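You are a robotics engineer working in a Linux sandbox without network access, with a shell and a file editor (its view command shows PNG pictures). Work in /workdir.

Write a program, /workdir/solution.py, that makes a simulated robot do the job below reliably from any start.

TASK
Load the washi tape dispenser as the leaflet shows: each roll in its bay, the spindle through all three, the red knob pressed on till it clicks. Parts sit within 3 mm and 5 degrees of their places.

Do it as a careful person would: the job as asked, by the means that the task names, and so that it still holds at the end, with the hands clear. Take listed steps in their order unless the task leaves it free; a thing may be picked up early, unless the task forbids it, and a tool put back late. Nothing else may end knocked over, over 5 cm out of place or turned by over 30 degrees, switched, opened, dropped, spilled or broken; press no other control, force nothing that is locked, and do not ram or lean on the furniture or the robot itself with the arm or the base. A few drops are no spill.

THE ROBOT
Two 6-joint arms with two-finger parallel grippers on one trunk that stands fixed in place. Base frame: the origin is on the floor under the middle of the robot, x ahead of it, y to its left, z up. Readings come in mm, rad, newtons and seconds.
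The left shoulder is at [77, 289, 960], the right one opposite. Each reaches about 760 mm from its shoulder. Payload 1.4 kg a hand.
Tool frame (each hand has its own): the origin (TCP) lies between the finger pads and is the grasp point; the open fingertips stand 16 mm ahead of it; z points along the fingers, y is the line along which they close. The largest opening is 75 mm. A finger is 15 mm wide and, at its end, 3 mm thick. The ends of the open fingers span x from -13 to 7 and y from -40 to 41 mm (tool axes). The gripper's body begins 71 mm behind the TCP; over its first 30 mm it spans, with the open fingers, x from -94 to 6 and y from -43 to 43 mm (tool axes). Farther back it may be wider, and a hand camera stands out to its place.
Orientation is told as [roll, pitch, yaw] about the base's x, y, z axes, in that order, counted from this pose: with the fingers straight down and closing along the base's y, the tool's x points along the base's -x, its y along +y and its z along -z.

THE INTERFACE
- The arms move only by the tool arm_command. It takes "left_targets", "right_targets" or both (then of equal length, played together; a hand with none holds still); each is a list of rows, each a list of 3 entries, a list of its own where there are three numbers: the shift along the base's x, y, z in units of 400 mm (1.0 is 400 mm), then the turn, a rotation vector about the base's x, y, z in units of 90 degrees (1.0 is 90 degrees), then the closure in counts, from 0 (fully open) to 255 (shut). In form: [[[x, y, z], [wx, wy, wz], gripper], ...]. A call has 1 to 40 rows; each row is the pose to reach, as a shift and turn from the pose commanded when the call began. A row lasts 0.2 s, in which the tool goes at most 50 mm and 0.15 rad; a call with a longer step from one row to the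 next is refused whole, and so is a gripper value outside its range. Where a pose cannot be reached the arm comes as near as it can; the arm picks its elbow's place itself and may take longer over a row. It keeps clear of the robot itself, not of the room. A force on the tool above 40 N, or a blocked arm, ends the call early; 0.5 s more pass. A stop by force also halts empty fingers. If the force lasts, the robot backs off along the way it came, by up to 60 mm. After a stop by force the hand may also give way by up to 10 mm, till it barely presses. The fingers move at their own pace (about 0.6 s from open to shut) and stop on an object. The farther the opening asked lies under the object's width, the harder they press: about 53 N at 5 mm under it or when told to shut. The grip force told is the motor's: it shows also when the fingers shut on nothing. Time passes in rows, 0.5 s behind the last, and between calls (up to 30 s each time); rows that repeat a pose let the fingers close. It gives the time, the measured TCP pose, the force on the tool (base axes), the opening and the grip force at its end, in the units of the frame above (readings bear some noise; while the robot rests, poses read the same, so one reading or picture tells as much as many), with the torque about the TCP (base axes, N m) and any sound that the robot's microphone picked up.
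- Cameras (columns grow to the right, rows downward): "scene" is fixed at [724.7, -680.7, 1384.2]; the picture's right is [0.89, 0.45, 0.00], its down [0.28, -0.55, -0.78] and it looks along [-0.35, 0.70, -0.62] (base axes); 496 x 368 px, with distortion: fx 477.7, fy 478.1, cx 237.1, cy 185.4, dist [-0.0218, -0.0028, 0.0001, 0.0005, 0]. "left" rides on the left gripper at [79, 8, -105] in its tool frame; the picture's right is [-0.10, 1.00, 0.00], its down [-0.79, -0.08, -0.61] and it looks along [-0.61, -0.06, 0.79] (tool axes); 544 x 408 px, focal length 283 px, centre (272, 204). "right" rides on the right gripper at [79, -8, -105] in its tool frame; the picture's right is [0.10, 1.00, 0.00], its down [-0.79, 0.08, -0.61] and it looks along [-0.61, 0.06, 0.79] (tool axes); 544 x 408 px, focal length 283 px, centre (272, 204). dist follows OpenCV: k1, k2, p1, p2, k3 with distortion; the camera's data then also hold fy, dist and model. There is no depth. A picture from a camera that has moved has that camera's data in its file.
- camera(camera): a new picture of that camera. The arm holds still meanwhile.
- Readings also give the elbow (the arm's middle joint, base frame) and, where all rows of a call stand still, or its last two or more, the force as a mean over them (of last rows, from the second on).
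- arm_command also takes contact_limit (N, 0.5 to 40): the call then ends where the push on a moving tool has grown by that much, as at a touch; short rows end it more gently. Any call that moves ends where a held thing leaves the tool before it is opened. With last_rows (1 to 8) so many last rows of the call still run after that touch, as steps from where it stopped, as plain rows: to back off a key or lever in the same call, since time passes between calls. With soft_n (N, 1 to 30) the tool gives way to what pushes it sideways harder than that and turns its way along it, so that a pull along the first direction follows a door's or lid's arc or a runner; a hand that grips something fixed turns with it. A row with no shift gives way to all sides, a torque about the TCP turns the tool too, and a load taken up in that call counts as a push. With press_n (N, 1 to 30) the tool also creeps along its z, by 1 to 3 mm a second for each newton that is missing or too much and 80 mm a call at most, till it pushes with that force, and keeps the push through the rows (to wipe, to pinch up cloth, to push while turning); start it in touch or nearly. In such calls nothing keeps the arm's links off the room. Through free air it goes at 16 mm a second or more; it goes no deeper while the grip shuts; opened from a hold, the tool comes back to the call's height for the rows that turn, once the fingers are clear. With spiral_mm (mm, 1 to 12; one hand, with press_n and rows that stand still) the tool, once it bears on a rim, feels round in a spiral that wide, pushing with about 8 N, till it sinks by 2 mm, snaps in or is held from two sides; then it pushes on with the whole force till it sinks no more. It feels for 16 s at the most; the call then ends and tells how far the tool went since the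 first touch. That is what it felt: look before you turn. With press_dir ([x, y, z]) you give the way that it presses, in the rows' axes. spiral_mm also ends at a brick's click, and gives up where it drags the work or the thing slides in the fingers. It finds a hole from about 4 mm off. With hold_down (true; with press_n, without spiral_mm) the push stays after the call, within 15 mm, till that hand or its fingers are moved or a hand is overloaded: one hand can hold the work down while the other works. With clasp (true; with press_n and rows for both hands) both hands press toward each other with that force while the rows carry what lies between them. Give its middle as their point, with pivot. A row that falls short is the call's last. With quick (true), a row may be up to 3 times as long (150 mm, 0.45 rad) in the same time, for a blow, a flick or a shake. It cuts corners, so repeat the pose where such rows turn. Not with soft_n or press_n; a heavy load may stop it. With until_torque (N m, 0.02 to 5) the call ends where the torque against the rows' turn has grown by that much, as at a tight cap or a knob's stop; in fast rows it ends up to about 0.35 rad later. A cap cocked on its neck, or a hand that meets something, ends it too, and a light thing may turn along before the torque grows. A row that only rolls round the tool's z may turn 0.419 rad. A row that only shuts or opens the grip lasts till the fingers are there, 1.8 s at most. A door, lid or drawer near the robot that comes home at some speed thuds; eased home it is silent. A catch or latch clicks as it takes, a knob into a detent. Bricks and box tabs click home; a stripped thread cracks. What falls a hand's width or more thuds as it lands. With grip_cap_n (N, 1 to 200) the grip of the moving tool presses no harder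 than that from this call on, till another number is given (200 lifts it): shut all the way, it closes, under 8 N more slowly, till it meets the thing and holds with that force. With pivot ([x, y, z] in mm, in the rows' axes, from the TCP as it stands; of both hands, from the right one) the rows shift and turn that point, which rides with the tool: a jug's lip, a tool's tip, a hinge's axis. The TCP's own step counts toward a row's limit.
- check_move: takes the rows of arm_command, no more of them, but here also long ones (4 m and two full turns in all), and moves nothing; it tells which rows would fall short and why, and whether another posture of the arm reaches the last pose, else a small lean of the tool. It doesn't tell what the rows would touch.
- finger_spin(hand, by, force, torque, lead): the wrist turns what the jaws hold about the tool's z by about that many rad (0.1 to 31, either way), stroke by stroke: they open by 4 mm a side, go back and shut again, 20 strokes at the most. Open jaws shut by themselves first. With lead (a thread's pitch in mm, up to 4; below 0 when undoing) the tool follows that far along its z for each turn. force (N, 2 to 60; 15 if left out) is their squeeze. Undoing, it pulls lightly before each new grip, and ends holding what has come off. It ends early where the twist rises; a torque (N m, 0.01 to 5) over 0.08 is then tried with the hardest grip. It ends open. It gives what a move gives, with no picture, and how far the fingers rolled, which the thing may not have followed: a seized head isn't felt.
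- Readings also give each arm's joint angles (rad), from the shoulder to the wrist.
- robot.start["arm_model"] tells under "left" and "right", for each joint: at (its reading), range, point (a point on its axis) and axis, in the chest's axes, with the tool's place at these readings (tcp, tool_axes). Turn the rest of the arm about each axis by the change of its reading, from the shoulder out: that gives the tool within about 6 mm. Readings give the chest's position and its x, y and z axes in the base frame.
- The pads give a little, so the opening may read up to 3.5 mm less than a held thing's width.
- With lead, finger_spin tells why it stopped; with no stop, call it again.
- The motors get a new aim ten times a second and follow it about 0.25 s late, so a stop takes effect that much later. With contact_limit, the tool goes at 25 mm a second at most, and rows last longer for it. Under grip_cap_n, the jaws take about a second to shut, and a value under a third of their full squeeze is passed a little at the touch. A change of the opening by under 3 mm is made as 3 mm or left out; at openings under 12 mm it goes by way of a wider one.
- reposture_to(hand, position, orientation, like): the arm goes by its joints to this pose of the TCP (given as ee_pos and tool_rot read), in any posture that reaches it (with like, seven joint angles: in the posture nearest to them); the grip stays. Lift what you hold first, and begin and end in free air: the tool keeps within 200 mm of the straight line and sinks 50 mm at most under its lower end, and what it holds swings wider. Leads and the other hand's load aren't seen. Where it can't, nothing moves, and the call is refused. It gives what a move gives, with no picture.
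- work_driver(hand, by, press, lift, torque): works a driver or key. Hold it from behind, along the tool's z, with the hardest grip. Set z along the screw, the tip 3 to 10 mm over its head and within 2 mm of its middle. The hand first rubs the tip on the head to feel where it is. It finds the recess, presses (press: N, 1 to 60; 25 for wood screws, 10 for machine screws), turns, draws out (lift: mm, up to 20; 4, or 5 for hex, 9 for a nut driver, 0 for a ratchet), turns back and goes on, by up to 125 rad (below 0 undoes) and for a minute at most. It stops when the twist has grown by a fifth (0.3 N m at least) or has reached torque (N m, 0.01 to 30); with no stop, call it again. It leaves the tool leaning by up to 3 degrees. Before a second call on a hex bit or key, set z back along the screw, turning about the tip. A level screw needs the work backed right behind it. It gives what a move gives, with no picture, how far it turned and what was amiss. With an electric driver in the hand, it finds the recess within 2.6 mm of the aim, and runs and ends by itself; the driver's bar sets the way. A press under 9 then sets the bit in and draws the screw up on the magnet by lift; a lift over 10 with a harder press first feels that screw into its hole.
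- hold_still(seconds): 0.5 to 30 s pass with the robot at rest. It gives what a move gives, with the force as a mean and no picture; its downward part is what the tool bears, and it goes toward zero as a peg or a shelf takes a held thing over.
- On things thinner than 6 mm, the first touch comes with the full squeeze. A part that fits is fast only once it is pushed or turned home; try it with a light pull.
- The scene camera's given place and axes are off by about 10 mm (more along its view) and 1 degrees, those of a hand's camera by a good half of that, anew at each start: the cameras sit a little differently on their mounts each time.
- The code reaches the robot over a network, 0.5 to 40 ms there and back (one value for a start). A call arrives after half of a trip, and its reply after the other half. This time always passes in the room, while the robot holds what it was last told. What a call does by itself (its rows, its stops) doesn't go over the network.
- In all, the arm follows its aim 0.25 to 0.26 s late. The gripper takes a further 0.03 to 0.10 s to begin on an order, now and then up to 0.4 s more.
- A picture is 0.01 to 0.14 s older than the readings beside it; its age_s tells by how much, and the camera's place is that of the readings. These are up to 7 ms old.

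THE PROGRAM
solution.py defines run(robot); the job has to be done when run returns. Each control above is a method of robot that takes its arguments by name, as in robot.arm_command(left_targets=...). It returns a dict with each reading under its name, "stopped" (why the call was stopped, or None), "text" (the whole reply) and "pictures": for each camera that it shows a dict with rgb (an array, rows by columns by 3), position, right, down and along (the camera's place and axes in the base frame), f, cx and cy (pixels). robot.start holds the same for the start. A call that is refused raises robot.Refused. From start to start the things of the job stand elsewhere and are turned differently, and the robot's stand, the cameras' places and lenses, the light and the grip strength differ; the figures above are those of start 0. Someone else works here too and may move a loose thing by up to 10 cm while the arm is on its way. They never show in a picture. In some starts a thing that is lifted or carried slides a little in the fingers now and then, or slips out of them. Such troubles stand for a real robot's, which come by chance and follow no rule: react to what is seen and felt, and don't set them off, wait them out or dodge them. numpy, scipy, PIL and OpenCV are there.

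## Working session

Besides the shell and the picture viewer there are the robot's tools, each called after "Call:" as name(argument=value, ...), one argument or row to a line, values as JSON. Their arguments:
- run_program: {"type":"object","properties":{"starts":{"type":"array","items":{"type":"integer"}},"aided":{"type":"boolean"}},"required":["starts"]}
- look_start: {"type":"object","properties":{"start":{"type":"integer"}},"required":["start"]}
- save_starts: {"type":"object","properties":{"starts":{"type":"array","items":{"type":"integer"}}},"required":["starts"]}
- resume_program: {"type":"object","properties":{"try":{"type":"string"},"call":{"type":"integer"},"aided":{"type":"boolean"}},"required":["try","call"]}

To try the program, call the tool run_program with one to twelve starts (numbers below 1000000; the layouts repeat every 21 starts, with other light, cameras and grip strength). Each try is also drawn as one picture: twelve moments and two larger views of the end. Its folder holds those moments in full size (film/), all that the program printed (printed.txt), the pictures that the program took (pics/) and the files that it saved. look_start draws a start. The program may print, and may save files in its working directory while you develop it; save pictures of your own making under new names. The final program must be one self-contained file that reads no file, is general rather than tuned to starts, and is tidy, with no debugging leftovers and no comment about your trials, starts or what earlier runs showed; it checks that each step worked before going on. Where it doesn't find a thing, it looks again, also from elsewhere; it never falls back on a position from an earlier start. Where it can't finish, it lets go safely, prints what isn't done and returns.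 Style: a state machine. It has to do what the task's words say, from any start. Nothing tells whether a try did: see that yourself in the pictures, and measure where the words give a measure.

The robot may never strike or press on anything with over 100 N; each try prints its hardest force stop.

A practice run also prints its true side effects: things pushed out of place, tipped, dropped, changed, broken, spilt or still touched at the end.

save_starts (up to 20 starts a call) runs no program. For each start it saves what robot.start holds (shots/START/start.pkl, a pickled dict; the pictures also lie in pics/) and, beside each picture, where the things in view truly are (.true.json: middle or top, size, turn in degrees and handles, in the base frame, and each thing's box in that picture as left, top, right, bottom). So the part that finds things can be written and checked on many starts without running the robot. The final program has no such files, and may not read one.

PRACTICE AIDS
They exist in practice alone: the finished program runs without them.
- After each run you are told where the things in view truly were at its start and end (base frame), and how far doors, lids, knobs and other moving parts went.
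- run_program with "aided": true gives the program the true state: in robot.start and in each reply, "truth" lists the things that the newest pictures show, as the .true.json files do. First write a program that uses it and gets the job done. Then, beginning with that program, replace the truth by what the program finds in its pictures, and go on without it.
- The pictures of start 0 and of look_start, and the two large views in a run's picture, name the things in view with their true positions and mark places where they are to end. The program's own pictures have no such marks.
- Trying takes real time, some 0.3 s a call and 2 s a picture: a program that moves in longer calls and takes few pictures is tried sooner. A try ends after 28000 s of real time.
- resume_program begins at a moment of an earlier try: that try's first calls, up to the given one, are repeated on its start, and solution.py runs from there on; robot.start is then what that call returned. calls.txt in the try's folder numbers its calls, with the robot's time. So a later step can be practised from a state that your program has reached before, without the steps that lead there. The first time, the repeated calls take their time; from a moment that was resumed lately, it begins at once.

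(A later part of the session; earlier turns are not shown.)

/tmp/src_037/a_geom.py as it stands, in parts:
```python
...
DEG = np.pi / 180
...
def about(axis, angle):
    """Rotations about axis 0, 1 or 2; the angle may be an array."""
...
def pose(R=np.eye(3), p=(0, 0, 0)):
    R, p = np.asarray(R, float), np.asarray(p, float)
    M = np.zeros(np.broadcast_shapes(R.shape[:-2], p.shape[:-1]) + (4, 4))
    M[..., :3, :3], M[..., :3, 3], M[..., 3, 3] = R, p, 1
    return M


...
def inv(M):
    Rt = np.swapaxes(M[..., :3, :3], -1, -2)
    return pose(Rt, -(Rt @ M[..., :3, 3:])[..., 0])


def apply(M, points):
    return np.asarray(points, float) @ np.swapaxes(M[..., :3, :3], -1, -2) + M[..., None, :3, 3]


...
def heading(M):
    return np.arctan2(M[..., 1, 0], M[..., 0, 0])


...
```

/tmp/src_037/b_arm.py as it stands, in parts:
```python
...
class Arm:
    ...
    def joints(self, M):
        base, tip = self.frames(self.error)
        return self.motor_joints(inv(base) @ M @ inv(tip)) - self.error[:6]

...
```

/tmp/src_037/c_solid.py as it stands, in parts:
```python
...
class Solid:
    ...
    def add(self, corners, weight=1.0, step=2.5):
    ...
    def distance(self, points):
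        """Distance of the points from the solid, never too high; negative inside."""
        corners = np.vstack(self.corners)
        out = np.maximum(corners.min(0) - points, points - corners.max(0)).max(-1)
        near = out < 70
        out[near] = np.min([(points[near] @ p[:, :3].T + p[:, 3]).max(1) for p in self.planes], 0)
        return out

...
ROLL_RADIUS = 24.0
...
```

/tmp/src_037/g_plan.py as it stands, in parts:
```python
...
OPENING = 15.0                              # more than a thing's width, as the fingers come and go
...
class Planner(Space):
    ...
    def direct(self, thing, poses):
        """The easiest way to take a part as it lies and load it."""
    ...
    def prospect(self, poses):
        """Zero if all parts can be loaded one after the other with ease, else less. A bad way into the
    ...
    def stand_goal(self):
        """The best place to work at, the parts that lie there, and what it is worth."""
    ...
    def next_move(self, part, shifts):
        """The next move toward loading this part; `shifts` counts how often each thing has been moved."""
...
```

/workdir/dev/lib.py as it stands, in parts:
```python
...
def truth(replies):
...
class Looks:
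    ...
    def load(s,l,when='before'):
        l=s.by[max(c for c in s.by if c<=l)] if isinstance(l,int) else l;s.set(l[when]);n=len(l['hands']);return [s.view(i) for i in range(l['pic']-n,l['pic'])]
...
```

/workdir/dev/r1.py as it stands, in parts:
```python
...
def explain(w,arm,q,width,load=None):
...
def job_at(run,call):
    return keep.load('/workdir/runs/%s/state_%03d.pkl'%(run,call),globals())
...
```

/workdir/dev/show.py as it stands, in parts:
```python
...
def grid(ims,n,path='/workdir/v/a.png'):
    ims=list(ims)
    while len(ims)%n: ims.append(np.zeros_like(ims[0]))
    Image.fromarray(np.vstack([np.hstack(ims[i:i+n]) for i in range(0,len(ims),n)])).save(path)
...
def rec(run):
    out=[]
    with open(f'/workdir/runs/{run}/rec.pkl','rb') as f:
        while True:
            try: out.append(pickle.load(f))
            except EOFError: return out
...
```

```bash
cd /workdir/dev; python - <<'E'
import glob,json,collections
seen=collections.defaultdict(set)
for f in sorted(glob.glob('/workdir/shots/*/**/*.true.json',recursive=True)):
    s=int(f.split('/')[3].replace('start',''))
    d=json.load(open(f));d=d.get('things',d) if isinstance(d,dict) else d
    for x in d:
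        if 'centre' in x and 'size' in x:
            top=x.get('foot_top_z',[0,x['centre'][2]+x['size'][2]/2])[1]
            if 742<top and abs(x['centre'][1])<480 and x['centre'][0]>250 and not any(k in x['name'] for k in('washi','dispenser','spindle','knob','leaflet')): seen[s%21].add((x['name'],round(x['centre'][1],-1),round(top-740)))
for k in sorted(seen): print(k,sorted({(n,y,h) for n,y,h in seen[k]},key=lambda r:abs(r[1]))[:5])
E
```

```text
0 [('red-wheeled roller', -360.0, 49)]
2 [('plain fluted roller', -130.0, 39), ('roller rest', -150.0, 28), ('red-wheeled roller', -180.0, 49)]
4 [('plain fluted roller', -240.0, 39), ('roller rest', -260.0, 28), ('red-wheeled roller', -290.0, 49)]
5 [('plain fluted roller', -240.0, 39), ('roller rest', -260.0, 28), ('red-wheeled roller', -290.0, 49)]
8 [('roller rest', -260.0, 28), ('red-wheeled roller', -290.0, 49)]
9 [('roller rest', -340.0, 28), ('plain fluted roller', -340.0, 39), ('red-wheeled roller', -350.0, 49)]
10 [('plain fluted roller', -290.0, 39), ('roller rest', -290.0, 28), ('red-wheeled roller', -300.0, 49), ('bearing block', -460.0, 25)]
12 [('red-wheeled roller', -360.0, 49)]
14 [('plain fluted roller', -290.0, 39), ('roller rest', -290.0, 28), ('red-wheeled roller', -300.0, 49), ('bearing block', -460.0, 25)]
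15 [('plain fluted roller', -130.0, 39), ('roller rest', -150.0, 28), ('red-wheeled roller', -180.0, 49)]
17 [('roller rest', -390.0, 28), ('plain fluted roller', -390.0, 39), ('red-wheeled roller', -400.0, 49)]
```

```bash
cd /workdir/dev; export OMP_NUM_THREADS=1 OPENBLAS_NUM_THREADS=1; sed -e 's/^ks=eval/import lib;lib.CLUTTER_HEIGHT=float(sys.argv[2])\nks=eval/' p4.py > p5.py; (python p5.py 'range(0,21)' 62 > /tmp/p62.txt 2>&1 &) ; python p5.py 'range(0,21)' 56 > /tmp/p56.txt 2>&1; sleep 15; paste -d'\n' /tmp/p44.txt /tmp/p56.txt /tmp/p62.txt| sed -e 's/ room [-0-9.]*//g' -e 's/ [0-9]*s$//' | uniq -c | grep -v "^ *3"
cat > t3.py <<'E'
from r1 import *
import lib
for H in (44,52,56,62):
    lib.CLUTTER_HEIGHT=H
    import r1;r1.CLUTTER_HEIGHT=H
    job=job_at('039_start136',9);w=job.world
    worth,goal,bl=w.stand_goal();print(H,round(worth,2),goal[:2,3],round(heading(goal)/DEG),[b.name for b in bl],w.prospect({w.stand:goal}))
E
python t3.py
```

```text
      1 0: (543,-86,-52) tea:l0.9 pin:l0.8 yel:l1.5 spi:r1.7 [knob l1.7 (440,-100,0)] kno:l2.1 back 1.9
      1 0: (543,-86,-52) tea:l0.9 pin:l0.8 yel:l1.5 spi:r1.1 [knob l1.7 (440,-100,0)] kno:l2.1 back 1.9
      1 0: (543,-86,-52) [stand r1.7 (540,-100,-59)] tea:l0.9 pin:l0.8 yel:l1.5 spi:r1.7 [knob l1.7 (440,-100,0)] kno:l2.1 back 2.0
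      1 1: (507,-32,-38) [stand r1.7 (500,-60,-40)] tea:l2.2 pin:l1.5 yel:l1.5 spi:r1.8 [knob r1.7 (420,0,0)] kno:l2.2 back 1.9
      2 1: (507,-32,-38) [stand r1.7 (500,-60,-40)] tea:l2.2 pin:l1.5 yel:l1.5 spi:r1.7 [knob r1.7 (420,0,0)] kno:l2.2 back 1.9
      1 2: (509,125,-50) tea:l2.1 pin:l1.5 yel:l1.5 spi:r1.8 [knob r1.0 (500,20,0)] kno:l2.1 back 1.9
      2 2: (509,125,-50) tea:l2.1 pin:l1.5 yel:l1.5 spi:r1.7 [knob r1.0 (500,20,0)] kno:l2.1 back 1.9
      1 3: (590,21,-61) [stand l1.7 (520,40,-40)] tea:l2.1 pin:l1.5 yel:l1.5 spi:r1.5 kno:l2.1 back 1.8
      1 3: (590,21,-61) [stand l1.7 (500,60,-40)] tea:l2.1 pin:l1.5 yel:l1.5 spi:r1.6 kno:l2.1 back 1.8
      1 3: (590,21,-61) [stand l1.7 (500,80,-40)] tea:l2.1 pin:l1.5 yel:l1.5 spi:r1.6 kno:l2.1 back 1.8
      1 4: (558,-26,-58) [stand r1.7 (520,-20,-40)] tea:l2.2 pin:l1.5 yel:l1.5 spi:r1.6 kno:l2.1 back 1.8
      1 4: (558,-26,-58) [stand r1.7 (520,0,-40)] tea:l2.2 pin:l1.5 yel:l1.5 spi:r1.6 kno:l2.1 back 1.8
      1 4: (558,-26,-58) [stand r1.7 (500,0,-50)] tea:l2.2 pin:l1.5 yel:l1.0 spi:r1.9 kno:l2.1 back 2.0
      2 5: (562,-11,139) [stand r1.7 (520,-20,-149)] [stand l1.7 (520,-20,-50)] tea:l1.0 pin:l1.5 yel:l1.5 spi:r1.7 kno:l2.1 back 1.9
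      1 5: (562,-11,139) [stand r1.7 (520,-20,-149)] [stand l1.7 (520,-20,-50)] tea:l1.0 pin:l1.5 yel:l1.5 spi:r1.6 kno:l2.1 back 1.9
      1 7: (596,91,145) [teal l1.7 (400,200,0)] [stand r1.7 (560,120,165)] [stand l1.7 (540,180,-50)] tea:l2.1 pin:l0.7 yel:l1.5 spi:r1.4 kno:l2.1 back 1.7
      2 7: (596,91,145) [teal l1.7 (400,200,0)] [stand r1.7 (560,120,165)] [stand l1.7 (520,160,-59)] tea:l1.6 [pink l1.7 (420,260,0)] pin:l1.5 yel:l1.5 spi:r1.8 kno:l2.1 back 1.8
      1 9: (544,-22,-91) tea:r2.1 pin:l1.5 yel:r1.5 spi:r0.8 kno:l1.7 back 1.9
      1 9: (544,-22,-91) [stand l1.7 (540,-20,-80)] tea:r2.1 pin:l1.5 yel:l1.5 spi:r0.6 kno:l2.2 back 2.0
      1 9: (544,-22,-91) tea:r2.1 pin:l1.5 yel:r1.5 [spindle r1.7 (465,-124,119)] spi:r1.9 kno:l1.7 back 1.9
      1 10: (579,-94,-2) [stand r1.4 (600,-20,-80)] tea:l2.2 pin:l0.8 yel:l0.8 spi:r1.8 kno:l2.2 back 2.0
      1 10: (579,-94,-2) [yellow l1.7 (620,180,0)] [stand r1.3 (580,-20,-59)] [stand l1.7 (580,20,-80)] tea:l2.2 pin:l1.5 yel:l1.4 spi:r1.7 kno:l2.1 back 2.0
      1 10: (579,-94,-2) [yellow l1.7 (480,-100,0)] [stand r1.7 (580,-20,-45)] [stand r1.7 (600,60,-80)] tea:l2.2 pin:l1.5 yel:l1.4 spi:r1.8 kno:l1.9 back 1.9
      1 11: (580,-43,-33) [yellow l1.7 (400,0,0)] [stand r1.7 (520,-20,-40)] tea:l2.2 pin:l1.1 yel:l1.5 spi:r1.6 kno:l2.2 back 1.8
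      1 11: (580,-43,-33) [yellow l1.7 (400,0,0)] [stand r1.7 (520,0,-40)] tea:l2.2 pin:l1.1 yel:l1.5 spi:r1.6 kno:l2.2 back 1.8
      1 11: (580,-43,-33) [yellow l1.7 (380,-40,0)] [stand r1.7 (520,20,-40)] tea:l2.2 pin:l1.5 yel:l1.5 spi:r1.5 kno:l2.2 back 1.8
      1 12: (551,-63,-41) [stand r1.7 (540,-60,-50)] tea:l1.0 pin:l1.5 yel:l1.4 spi:r1.8 [knob r1.7 (460,-100,0)] kno:l2.0 back 1.9
      2 12: (551,-63,-41) [stand r1.7 (540,-60,-50)] tea:l1.0 pin:l1.5 yel:l1.4 spi:r1.7 [knob r1.7 (460,-100,0)] kno:l2.0 back 1.9
      2 13: (547,71,40) [stand l1.7 (480,80,-40)] tea:l0.7 pin:l1.5 yel:l1.5 spi:r1.7 kno:l2.2 back 1.9
      1 13: (547,71,40) [stand l1.7 (520,80,-30)] [stand l1.7 (500,80,-59)] tea:l0.7 pin:l1.5 yel:l1.5 spi:r1.9 kno:l2.2 back 2.0
      1 14: (540,64,-170) [yellow r1.7 (460,140,0)] [stand l1.7 (540,60,-70)] tea:l1.3 pin:l1.5 yel:l1.5 spi:r1.4 kno:l2.1 back 2.0
      1 14: (540,64,-170) [yellow r1.7 (460,140,0)] [stand l1.7 (540,60,-70)] tea:l1.3 pin:l1.5 yel:l1.5 spi:r0.8 kno:l2.1 back 2.0
      1 14: (540,64,-170) [yellow r1.7 (460,140,0)] [stand l1.7 (540,60,-70)] tea:l1.3 pin:l1.5 yel:l1.5 [spindle r1.5 (473,-169,105)] spi:r2.0 kno:l2.1 back 2.0
      2 15: (540,62,134) [stand l1.2 (480,100,0)] [stand r1.7 (480,100,-50)] tea:l0.7 pin:l1.5 yel:l1.5 spi:r1.9 kno:l2.2 back 1.9
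      1 15: (540,62,134) [stand l1.7 (500,80,165)] [stand l1.7 (500,80,-59)] tea:l0.7 pin:l1.5 yel:l1.5 spi:r2.0 kno:l2.2 back 2.0
      1 16: (507,16,-53) [stand l1.7 (500,0,-40)] tea:l2.1 pin:l1.5 yel:l1.5 spi:r1.8 [knob r1.7 (480,-80,0)] kno:l2.1 back 1.9
      1 16: (507,16,-53) [stand l1.7 (500,0,-40)] tea:l2.1 pin:l1.5 yel:l1.5 spi:r1.7 [knob r1.7 (480,-80,0)] kno:l2.1 back 1.9
      1 16: (507,16,-53) [stand l1.7 (520,0,-59)] tea:l2.1 pin:l1.5 yel:l1.5 spi:r1.3 [knob r1.7 (480,-80,0)] kno:l2.1 back 2.0
      1 18: (552,-11,-44) [stand r1.7 (540,-20,-50)] tea:l0.8 pin:l1.5 yel:l1.5 spi:r1.6 kno:l2.2 back 1.9
      2 18: (552,-11,-44) [stand r1.7 (480,80,-50)] tea:l2.2 pin:l1.5 yel:l1.5 spi:r1.9 kno:l2.2 back 1.9
44 3.3 [ 480. -120.] -100 [] -0.10631359119921327
52 2.28 [580.  40.] -80 ['yellow'] -1.45
56 2.14 [580.  40.] -80 ['yellow'] -1.45
62 2.13 [600.  40.] -80 ['yellow'] -1.45
```

```bash
cd /workdir; cat runs/038_start144/printed.txt; ls runs/038_start144; grep -n -i "stop\|force\|block" runs/038_start144/calls.txt | head; sed -n 1,5p runs/038_start144/calls.txt; grep -v "pic \|glide\|finding\|CHECK\|bring" runs/039_start144/log.txt | head -70; cd dev;  export OMP_NUM_THREADS=1 OPENBLAS_NUM_THREADS=1; python p5.py 'range(0,21)' 52 > /tmp/p52.txt 2>&1;  paste -d'\n' /tmp/p44.txt /tmp/p52.txt | sed -e 's/ room [-0-9.]*//g' -e 's/ [0-9]*s$//' | uniq -c | grep -v "^ *2"
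```

```text
fetch: something is in the way
fetch: stopped in row 3 (left hand): the force on the tool passed its limit at 40 N (the readings are from after the stop); the commanded pose is now the measured one
calls.txt
film
film.png
pics
printed.txt
solution.py
1 1.6 s arm_command
2 1.7 s camera
3 1.7 s camera
4 3.7 s arm_command
5 3.7 s camera
  0 == STATE survey
  9     loosen stand left [10.9 -3.1  2.8 -0.4  0.1 -0.6]
  9     loosen stand left [13.9 -0.9  4.8 -0.7 -0.4 -0.3]
  9 find stand 0.76
  9 find teal 0.71
  9 find pink 0.65
  9 find yellow 0.65
  9 find spindle 0.65
  9 find knob 0.70
  9 == STATE choose
  9 world sta(553,-15,735|-44) tea(382,37,745|117) pin(402,152,743|158) yel(430,-61,748|127) spi(558,-201,759|113) kno(353,108,744|-17) table 735.3
  9 goal [520. -20.] -40 [] now -4.5 then -0.0
  9 == STATE fetch stand right 1.7 [520. -20.]
  9 go left 1 2.0
 10 go right 1 2.0
 18 clasp stand 12.0 [-0.5  0.3 -0.2  0.1 -0.6 -0. ]
 21 == STATE set_down
 21 go right 1 2.0
 32 == STATE choose
 32 world sta(520,-19,735|-39) tea(383,36,748|152) pin(403,151,745|128) yel(430,-62,750|137) spi(556,-198,761|113) kno(355,108,746|-158) table 737.7
 32 == STATE fetch teal left 1.3 load
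 32 go right 1 2.0
 33 go left 1 2.0
 43 clasp teal 46.6 [-0.6  0.9  0.6 -0.2 -0.  -0.1]
 45     loosen teal left [-0.7  3.1  0.  -0.2 -0.4 -0.8]
 45     loosen teal left [-0.7  3.1  0.  -0.2 -0.4 -0.8]
 45 == STATE seat_roll
 45 go left 2 2.0
 46 go right 1 2.0
 49     loosen teal left [ 0.1 -2.1 -1.   0.  -0.8  0.4]
 62 before release [-0.3 -0.2  2.7]
 66 seated teal [ 0.3  0.  -0.1] [57.   0.4 -0.1]
 66 == STATE choose
 66 world sta(520,-19,736|-39) tea(505,4,779|-39) pin(402,150,746|151) yel(430,-61,751|150) spi(557,-200,762|114) kno(354,107,747|171) table 738.3
 66 == STATE fetch pink left 1.3 load
 66 go right 1 2.0
 67 go left 1 2.0
 75 clasp pink 46.6 [ 0.4 -0.1  0.8  0.   0.2 -0.1]
 77     loosen pink left [ 0.3  2.8  0.2  0.  -1.5 -0.2]
 77 == STATE seat_roll
 77 go left 2 1.7
 78 go right 1 2.0
 81     loosen pink left [-0.3 -1.8 -1.1 -0.   0.6  0.2]
103 before release [-0.1 -0.2  3.3]
107 seated pink [-0.1  0.  -0.1] [57.   0.2 -0.2]
107 == STATE choose
107 world sta(519,-19,736|-39) tea(504,4,779|-39) pin(523,-11,779|-39) yel(430,-62,750|154) spi(557,-201,761|114) kno(354,106,747|136) table 738.1
107 == STATE fetch yellow left 1.7 load
107 go right 1 2.0
108 go left 2 2.0
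123 clasp yellow 46.8 [ 0.6  1.4  1.3 -0.4  0.1 -0.3]
125     loosen yellow left [ 0.1  2.3  0.8  0.   0.5 -0.4]
125 == STATE seat_roll
125 go left 2 1.9
126 go right 1 1.9
129     loosen yellow left [-0.6 -1.6 -0.2 -0.2 -1.6  0.4]
156 before release [-0.2 -1.   1.4]
160 seated yellow [-0.1  0.1 -0.1] [57.   0.1 -0.2]
160 == STATE choose
160 world sta(519,-20,736|-39) tea(504,4,779|-39) pin(523,-10,779|-38) yel(544,-28,779|-39) spi(557,-201,761|114) kno(354,106,747|141) table 738.1
160 == STATE fetch spindle right 1.5 load
160 go left 1 1.4
161 go right 1 1.9
171 clasp spindle 26.5 [-0.4 -0.1 -0.1 -0.1  0.   0.3]
173 == STATE thread_spindle
173 go right 1 1.6
174 go left 1 2.0
188 insert 102 0 [ 0.6 -0.4 -0. ] [-57.    0.1  -0.3] [519.6 -20.3] -39.548248345407565
191 insert 85 1.0 [-3.6  1.3  0.9] [-57.   -0.8  -0. ] [519.6 -20.3] -39.55085660551383
194 insert 55 0 [ 1.5  0.7 -0.1] [-57.    0.2  -0.4] [519.5 -20.3] -39.53561838063228
      1 1: (507,-32,-38) [stand r1.7 (500,-60,-40)] tea:l2.2 pin:l1.5 yel:l1.5 spi:r1.8 [knob r1.7 (420,0,0)] kno:l2.2 back 1.9
      1 1: (507,-32,-38) [stand r1.7 (500,-60,-40)] tea:l2.2 pin:l1.5 yel:l1.5 spi:r1.7 [knob r1.7 (420,0,0)] kno:l2.2 back 1.9
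      1 2: (509,125,-50) tea:l2.1 pin:l1.5 yel:l1.5 spi:r1.8 [knob r1.0 (500,20,0)] kno:l2.1 back 1.9
      1 2: (509,125,-50) tea:l2.1 pin:l1.5 yel:l1.5 spi:r1.7 [knob r1.0 (500,20,0)] kno:l2.1 back 1.9
      1 3: (590,21,-61) [stand l1.7 (520,40,-40)] tea:l2.1 pin:l1.5 yel:l1.5 spi:r1.5 kno:l2.1 back 1.8
      1 3: (590,21,-61) [stand l1.7 (500,60,-40)] tea:l2.1 pin:l1.5 yel:l1.5 spi:r1.6 kno:l2.1 back 1.8
      1 4: (558,-26,-58) [stand r1.7 (520,-20,-40)] tea:l2.2 pin:l1.5 yel:l1.5 spi:r1.6 kno:l2.1 back 1.8
      1 4: (558,-26,-58) [stand r1.7 (520,0,-40)] tea:l2.2 pin:l1.5 yel:l1.5 spi:r1.6 kno:l2.1 back 1.8
      1 5: (562,-11,139) [stand r1.7 (520,-20,-149)] [stand l1.7 (520,-20,-50)] tea:l1.0 pin:l1.5 yel:l1.5 spi:r1.7 kno:l2.1 back 1.9
      1 5: (562,-11,139) [stand r1.7 (520,-20,-149)] [stand l1.7 (520,-20,-59)] tea:l1.0 pin:l1.5 yel:l1.5 spi:r2.0 kno:l2.1 back 2.0
      1 7: (596,91,145) [teal l1.7 (400,200,0)] [stand r1.7 (560,120,165)] [stand l1.7 (540,180,-50)] tea:l2.1 pin:l0.7 yel:l1.5 spi:r1.4 kno:l2.1 back 1.7
      1 7: (596,91,145) [teal l1.7 (400,200,0)] [stand r1.7 (560,120,165)] [stand l1.7 (520,160,-59)] tea:l1.6 [pink l1.7 (420,260,0)] pin:l1.5 yel:l1.5 spi:r1.8 kno:l2.1 back 1.8
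      1 9: (544,-22,-91) tea:r2.1 pin:l1.5 yel:r1.5 spi:r0.8 kno:l1.7 back 1.9
      1 9: (544,-22,-91) [stand l1.7 (540,-20,-80)] tea:r2.1 pin:l1.5 yel:l1.5 spi:r0.7 kno:l2.2 back 2.0
      1 10: (579,-94,-2) [stand r1.4 (600,-20,-80)] tea:l2.2 pin:l0.8 yel:l0.8 spi:r1.8 kno:l2.2 back 2.0
      1 10: (579,-94,-2) [yellow l1.7 (620,180,0)] [stand r1.3 (580,-20,-59)] [stand l1.7 (580,0,-80)] tea:l2.2 pin:l1.5 yel:l1.4 spi:r1.8 kno:l2.2 back 2.0
      1 11: (580,-43,-33) [yellow l1.7 (400,0,0)] [stand r1.7 (520,-20,-40)] tea:l2.2 pin:l1.1 yel:l1.5 spi:r1.6 kno:l2.2 back 1.8
      1 11: (580,-43,-33) [yellow l1.7 (400,0,0)] [stand r1.7 (520,0,-40)] tea:l2.2 pin:l1.1 yel:l1.5 spi:r1.6 kno:l2.2 back 1.8
      1 12: (551,-63,-41) [stand r1.7 (540,-60,-50)] tea:l1.0 pin:l1.5 yel:l1.4 spi:r1.8 [knob r1.7 (460,-100,0)] kno:l2.0 back 1.9
      1 12: (551,-63,-41) [stand r1.7 (540,-60,-50)] tea:l1.0 pin:l1.5 yel:l1.4 spi:r1.7 [knob r1.7 (460,-100,0)] kno:l2.0 back 1.9
      1 14: (540,64,-170) [yellow r1.7 (460,140,0)] [stand l1.7 (540,60,-70)] tea:l1.3 pin:l1.5 yel:l1.5 spi:r1.4 kno:l2.1 back 2.0
      1 14: (540,64,-170) [yellow r1.7 (460,140,0)] [stand l1.7 (540,60,-70)] tea:l1.3 pin:l1.5 yel:l1.5 spi:r0.8 kno:l2.1 back 2.0
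      1 16: (507,16,-53) [stand l1.7 (500,0,-40)] tea:l2.1 pin:l1.5 yel:l1.5 spi:r1.8 [knob r1.7 (480,-80,0)] kno:l2.1 back 1.9
      1 16: (507,16,-53) [stand l1.7 (500,0,-40)] tea:l2.1 pin:l1.5 yel:l1.5 spi:r1.7 [knob r1.7 (480,-80,0)] kno:l2.1 back 1.9
      1 18: (552,-11,-44) [stand r1.7 (540,-20,-50)] tea:l0.8 pin:l1.5 yel:l1.5 spi:r1.6 kno:l2.2 back 1.9
      1 18: (552,-11,-44) [stand r1.7 (480,80,-50)] tea:l2.2 pin:l1.5 yel:l1.5 spi:r1.9 kno:l2.2 back 1.9
```

View /workdir/runs/038_start144/film.png

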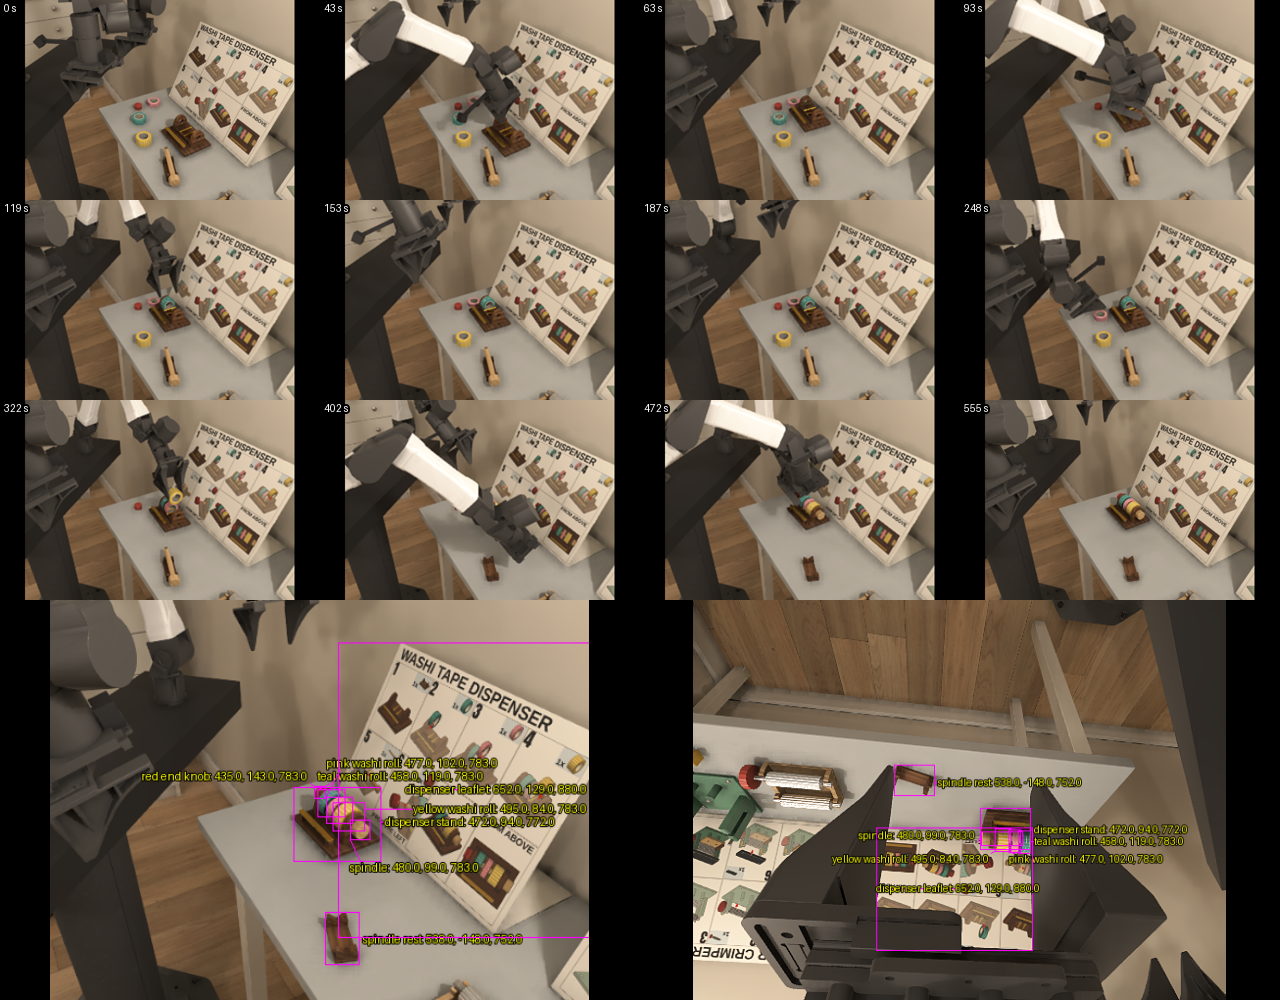

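```bash
cd /workdir; awk '$2>115 && $2<260' runs/038_start144/calls.txt | tr '\n' ';' | sed 's/arm_command/A/g; s/camera/c/g'; echo; ls runs/038_start144/pics | grep png | tr '\n' ' ' | cut -c1-1600; ls runs/038_start144/film; cat dev/show.py | head -40
```

```text
71 119.0 s A;72 125.4 s A;73 125.4 s c;74 125.5 s c;75 128.2 s A;76 128.2 s c;77 130.1 s A;78 133.2 s A;79 133.2 s c;80 133.3 s c;81 139.2 s A;82 139.3 s c;83 142.0 s A;84 142.1 s c;85 147.5 s A;86 147.5 s c;87 152.7 s A;88 157.6 s A;89 157.6 s c;90 162.2 s A;91 167.4 s A;92 167.4 s c;93 167.4 s c;94 170.3 s A;95 171.7 s A;96 173.2 s A;97 174.6 s A;98 174.6 s c;99 175.8 s A;100 177.3 s hold_still;101 180.3 s A;102 180.3 s c;103 180.4 s c;104 186.5 s A;105 186.6 s c;106 189.3 s A;107 189.3 s c;108 194.8 s A;109 194.8 s c;110 200.0 s A;111 204.5 s A;112 204.5 s c;113 209.1 s A;114 217.0 s A;115 217.1 s c;116 217.1 s c;117 220.5 s A;118 220.6 s c;119 222.4 s A;120 222.5 s c;121 223.9 s A;122 225.8 s A;123 228.1 s A;124 228.2 s c;125 233.8 s A;126 233.8 s c;127 233.9 s c;128 238.0 s A;129 239.3 s A;130 239.3 s c;131 241.6 s A;132 242.8 s A;133 245.1 s A;134 245.1 s c;135 247.6 s A;136 247.7 s c;137 247.7 s c;138 250.6 s A;139 250.6 s c;140 252.5 s A;141 253.8 s A;142 253.8 s c;143 255.3 s A;144 256.6 s A;145 258.3 s A;
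000_left.png 000_right.png 000_scene.png 002_left.png 003_right.png 005_left.png 006_right.png 009_left.png 010_right.png 014_right.png 015_left.png 018_right.png 020_right.png 025_right.png 027_right.png 028_left.png 031_right.png 037_right.png 042_left.png 043_right.png 045_left.png 047_left.png 052_left.png 056_left.png 057_right.png 063_left.png 064_right.png 068_left.png 069_right.png 075_left.png 076_right.png 078_left.png 079_right.png 083_left.png 084_right.png 089_left.png 090_right.png 092_left.png 096_left.png 097_right.png 099_left.png 102_right.png 104_left.png 108_right.png 112_left.png 113_right.png 119_left.png 123_left.png 124_right.png 127_left.png 129_right.png 131_left.png 135_right.png 139_left.png 140_right.png 142_left.png 144_left.png 148_left.png 151_left.png 152_right.png 155_left.png 159_left.png 162_left.png 163_right.png 165_left.png 168_left.png 173_left.png 177_left.png 178_right.png 183_left.png 184_right.png 186_left.png 187_right.png 190_left.png 191_right.png 193_left.png 194_right.png 196_left.png 197_right.png 200_left.png 201_right.png 205_left.png 206_right.png 210_left.png 212_left.png 215_left.png 219_left.png 220_right.png 223_left.png 224_right.png 226_left.png 227_right.png 232_left.png 233_right.png 236_left.png 237_right.png 240_left.png 241_right.png 244_right.png 245_left.png 248_right.png 254_right.png 257_right.png 260_right.png 261_left.png 264_left.png 265_right.png 270_left.png 271_right.png 273_left.png 274_right.png 276_left.png 277_right.png 279_left.png 280_right.png 283_left.png 284_right.png 286_left.png 287_right.p
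00_0s.png
01_43s.png
02_63s.png
03_93s.png
04_119s.png
05_153s.png
06_187s.png
07_248s.png
08_322s.png
09_402s.png
10_472s.png
11_555s.png
import pickle,sys,numpy as np,cv2
from PIL import Image
def grid(ims,n,path='/workdir/v/a.png'):
    ims=list(ims)
    while len(ims)%n: ims.append(np.zeros_like(ims[0]))
    Image.fromarray(np.vstack([np.hstack(ims[i:i+n]) for i in range(0,len(ims),n)])).save(path)
def log(run):
    import glob
    return pickle.load(open(glob.glob(f'/workdir/runs/{run}*/log.pkl' if 'start' not in run else f'/workdir/runs/{run}/log.pkl')[0],'rb'))
def zoom(im,x0,y0,w,h,k=4,g=0.6,ticks=True):
    c=(255*(im[y0:y0+h,x0:x0+w]/255.)**g).astype(np.uint8)
    z=cv2.resize(c,None,fx=k,fy=k,interpolation=cv2.INTER_CUBIC)
    if ticks:
        for x in range((x0+19)//20*20,x0+w,20):
            X=int((x-x0+.5)*k);cv2.line(z,(X,0),(X,8),(0,255,255),1);cv2.putText(z,str(x),(X-12,20),0,.4,(0,255,255),1)
        for y in range((y0+19)//20*20,y0+h,20):
            Y=int((y-y0+.5)*k);cv2.line(z,(0,Y),(8,Y),(0,255,255),1);cv2.putText(z,str(y),(10,Y+4),0,.4,(0,255,255),1)
    return z
def rec(run):
    out=[]
    with open(f'/workdir/runs/{run}/rec.pkl','rb') as f:
        while True:
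            try: out.append(pickle.load(f))
            except EOFError: return out
def pics(run):
    return [(k['camera'],r['pictures'][k['camera']]) for n,k,r in rec(run) if n=='camera']
```

```bash
cd /workdir/dev; cat > pc.py <<'E'
import sys,glob,os,numpy as np,cv2
from PIL import Image
from show import grid
run=sys.argv[1];cols=int(sys.argv[2]);want=[int(a) for a in sys.argv[3:]]
calls=[l.split() for l in open(f'/workdir/runs/{run}/calls.txt')];cams=[(int(c[0]),c[1]) for c in calls if c[-1]=='camera']
files=[f for f in sorted(glob.glob(f'/workdir/runs/{run}/pics/*.png'),key=lambda f:int(os.path.basename(f).split('_')[0])) if '/000_' not in f]
print(len(cams),len(files))
ims=[]
for (c,t),f in zip(cams,files):
    if c in want:
        im=np.array(Image.open(f).convert('RGB'));cv2.putText(im,f'{c} {t}s {os.path.basename(f)}',(4,16),0,.55,(0,255,255),2);ims.append(im)
grid(ims,cols)
E
python pc.py 038_start144 3 73 74 76 79 80 92 93 98 102
```

```text
146 146
```

View /workdir/v/a.png

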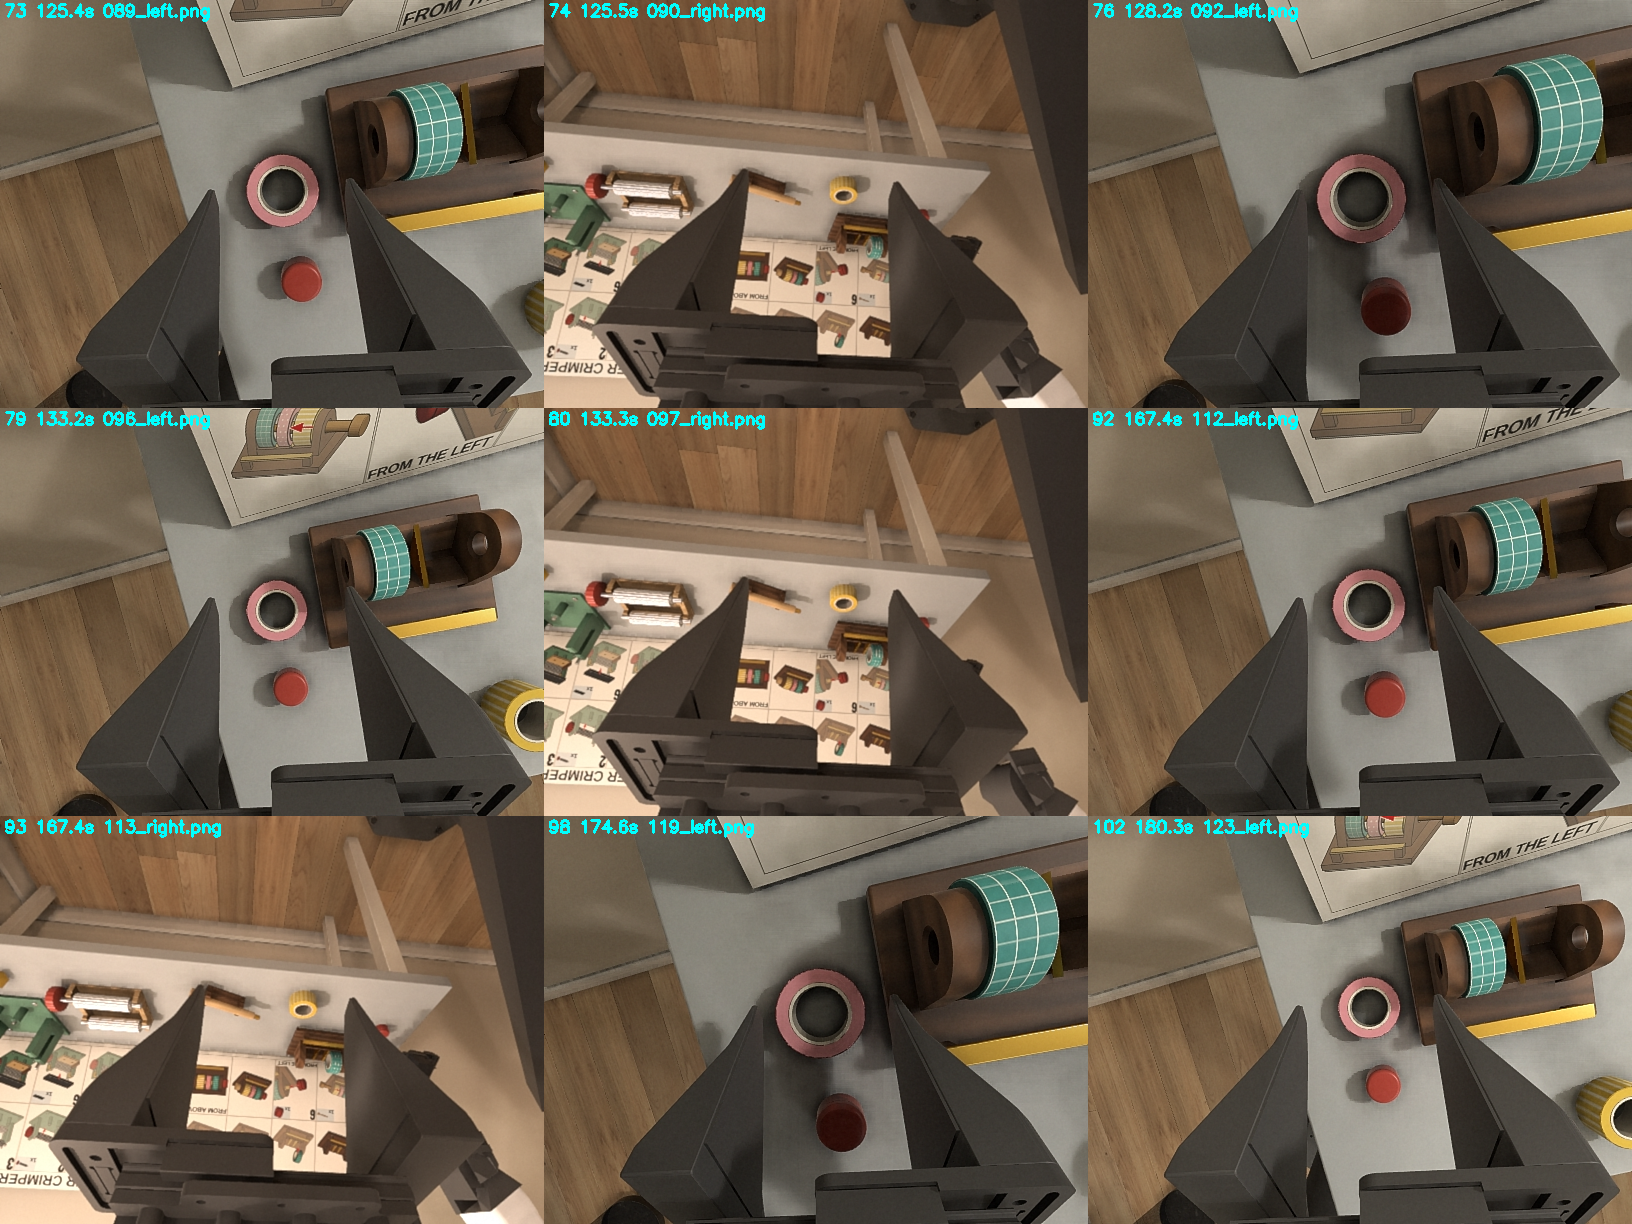

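```bash
cd /workdir/dev; export OMP_NUM_THREADS=1 OPENBLAS_NUM_THREADS=1; grep -n "def stand_solid" -A22 ../src/c_solid.py; grep -n "^ROLLS\|^ROLL_RADIUS\|^INNER\|^AXIS" ../src/*.py; cat > t4.py <<'E'
from r1 import *
import lib
R=rec('039_start144');tr=truth([r for n,k,r in R[:12]]);print({n:M[:3,3] for n,M in tr.items()})
def f(M): return '(%d,%d,%d)'%(M[0,3],M[1,3],heading(M)/DEG)
for x,y,a in ((480,80,-50),(480,100,-40),(480,100,-50),(476,90,-43),(472,94,-43.4)):
    job=job_at('039_start144',66);w=job.world;T=w.things
    w.stand.origin=pose(about(2,a*DEG),[x,y,w.stand.origin[2,3]]);w.x[w.slots[w.stand]]=0 if w.stand in w.slots else 0
    P=w.pose(T['pink']);g=w.stand.solid.distance(apply(inv(w.pose(w.stand)),P[:3,3][None]))[0]-ROLL_RADIUS
    m=w.direct(T['pink'],{});Tl=P@m.spin@m.grip
    print(f(w.pose(w.stand)),'gap %.1f'%g,'direct',m.arm.hand,'%.2f'%m.ease,'closing in stand',(inv(w.pose(w.stand))@Tl)[:3,1],explain(w,m.arm,m.arm.joints(Tl),m.width+OPENING,None)[:90])
    m=w.next_move(T['pink'],Counter());print('   next',m.thing.name,m.loads,'%.2f'%m.ease,f(m.end))
E
python t4.py
```

```text
94:def stand_solid():
95-    base = [(66, 47.4, 5.6), (64.6, 48.8, 5.6), (66, 47.4, 13.8), (64.6, 48.8, 13.8), (64.6, 47.4, 15.2)]
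96-    s = Solid().add([(i * x, j * y, z) for x, y, z in base for i in (-1, 1) for j in (-1, 1)])
97-    s.block((-50.4, 50.4), (-46, -36), (31.3, 33.9))
98-    arch = AXIS + np.vstack([[(y, z) for y in (-27.8, 27.8) for z in (-27.8, -26)], circle(21, 18, 0.24, np.pi - 0.24)])
99-    for k in (-1, 1):
100-        s.prism((k * INNER, k * OUTER), arch).block((k * 39, k * 50), (-44.7, -37.3), (15.2, 31.3))
101-        s.ring(k * INNER, -k, 7.3, AXIS, 0.5).ring(k * OUTER, k, 7.3, AXIS, 0.5)
102-        s.prism((-INNER - 1, INNER + 1), AXIS + [(0, -31), (k * 25, -31), (k * 25, -14.5), (k * 21, -14.5)], 0.5)
103-    for x in (-13.5, 8.5):
104-        s.add([(x + dx, AXIS[0] + dy, z) for dy in (-23.2, 23.2)
105-               for dx, z in ((-2, 13), (2, 13), (-2, 28), (2, 28), (0, 32))], 0.5)
106-    return s
107-
108-
109-def roll_solid(width, cores=(16.8, 15.0)):
110-    s = Solid().lathe([(-width / 2, ROLL_RADIUS), (width / 2, ROLL_RADIUS)])
111-    for k in (-1, 1):
112-        for radius in cores:
113-            s.ring(k * width / 2, k, radius, weight=0.7)
114-    return s
115-
116-
../src/c_solid.py:85:AXIS = np.array([9.0, 43.0])
../src/c_solid.py:86:INNER, OUTER = 38.5, 50.5                   # faces of the uprights
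../src/c_solid.py:87:ROLL_RADIUS = 24.0
../src/c_solid.py:88:ROLLS = {"teal": (21.0, -27.0), "pink": (16.0, -2.5), "yellow": (26.0, 24.5)}   # width, middle of the bay
{'stand': array([554., -10., 740.]), 'teal': array([384. ,  41. , 750.5]), 'pink': array([403., 155., 748.]), 'yellow': array([431., -56., 753.]), 'spindle': array([ 558.2, -194.1,  764. ]), 'knob': array([356., 112., 749.]), 'rest': array([ 538., -148.,  752.]), 'leaflet': array([652., 129., 880.])}Traceback (most recent call last):
  File "/workdir/dev/t4.py", line 7, in <module>
    w.stand.origin=pose(about(2,a*DEG),[x,y,w.stand.origin[2,3]]);w.x[w.slots[w.stand]]=0 if w.stand in w.slots else 0
                                                                      ~~~~~~~^^^^^^^^^
KeyError: <lib.Thing object at 0x7ffb0a24cec0>
```

```bash
cd /workdir/dev; awk '$2<90' ../runs/038_start144/calls.txt | tr '\n' ';' | sed 's/arm_command/A/g; s/camera/c/g'; python pc.py 038_start144 3 $(awk '$NF=="camera" && $1>10 && $1<38 {print $1}' ../runs/038_start144/calls.txt | tail -9)
```

```text
1 1.6 s A;2 1.7 s c;3 1.7 s c;4 3.7 s A;5 3.7 s c;6 3.7 s c;7 5.7 s A;8 5.7 s c;9 5.8 s c;10 30.2 s A;11 34.0 s A;12 34.0 s c;13 34.0 s c;14 37.0 s A;15 37.0 s c;16 39.0 s A;17 39.0 s c;18 40.4 s A;19 42.5 s A;20 44.7 s A;21 44.7 s c;22 47.1 s A;23 47.1 s c;24 47.1 s c;25 50.0 s A;26 50.0 s c;27 52.4 s A;28 54.5 s A;29 55.6 s A;30 57.8 s A;31 57.8 s c;32 63.4 s A;33 68.5 s A;34 68.5 s c;35 68.6 s c;36 71.4 s A;37 71.4 s c;38 73.2 s A;39 73.3 s c;40 74.7 s A;41 76.4 s A;42 78.7 s A;43 78.8 s c;44 85.8 s A;146 146
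```

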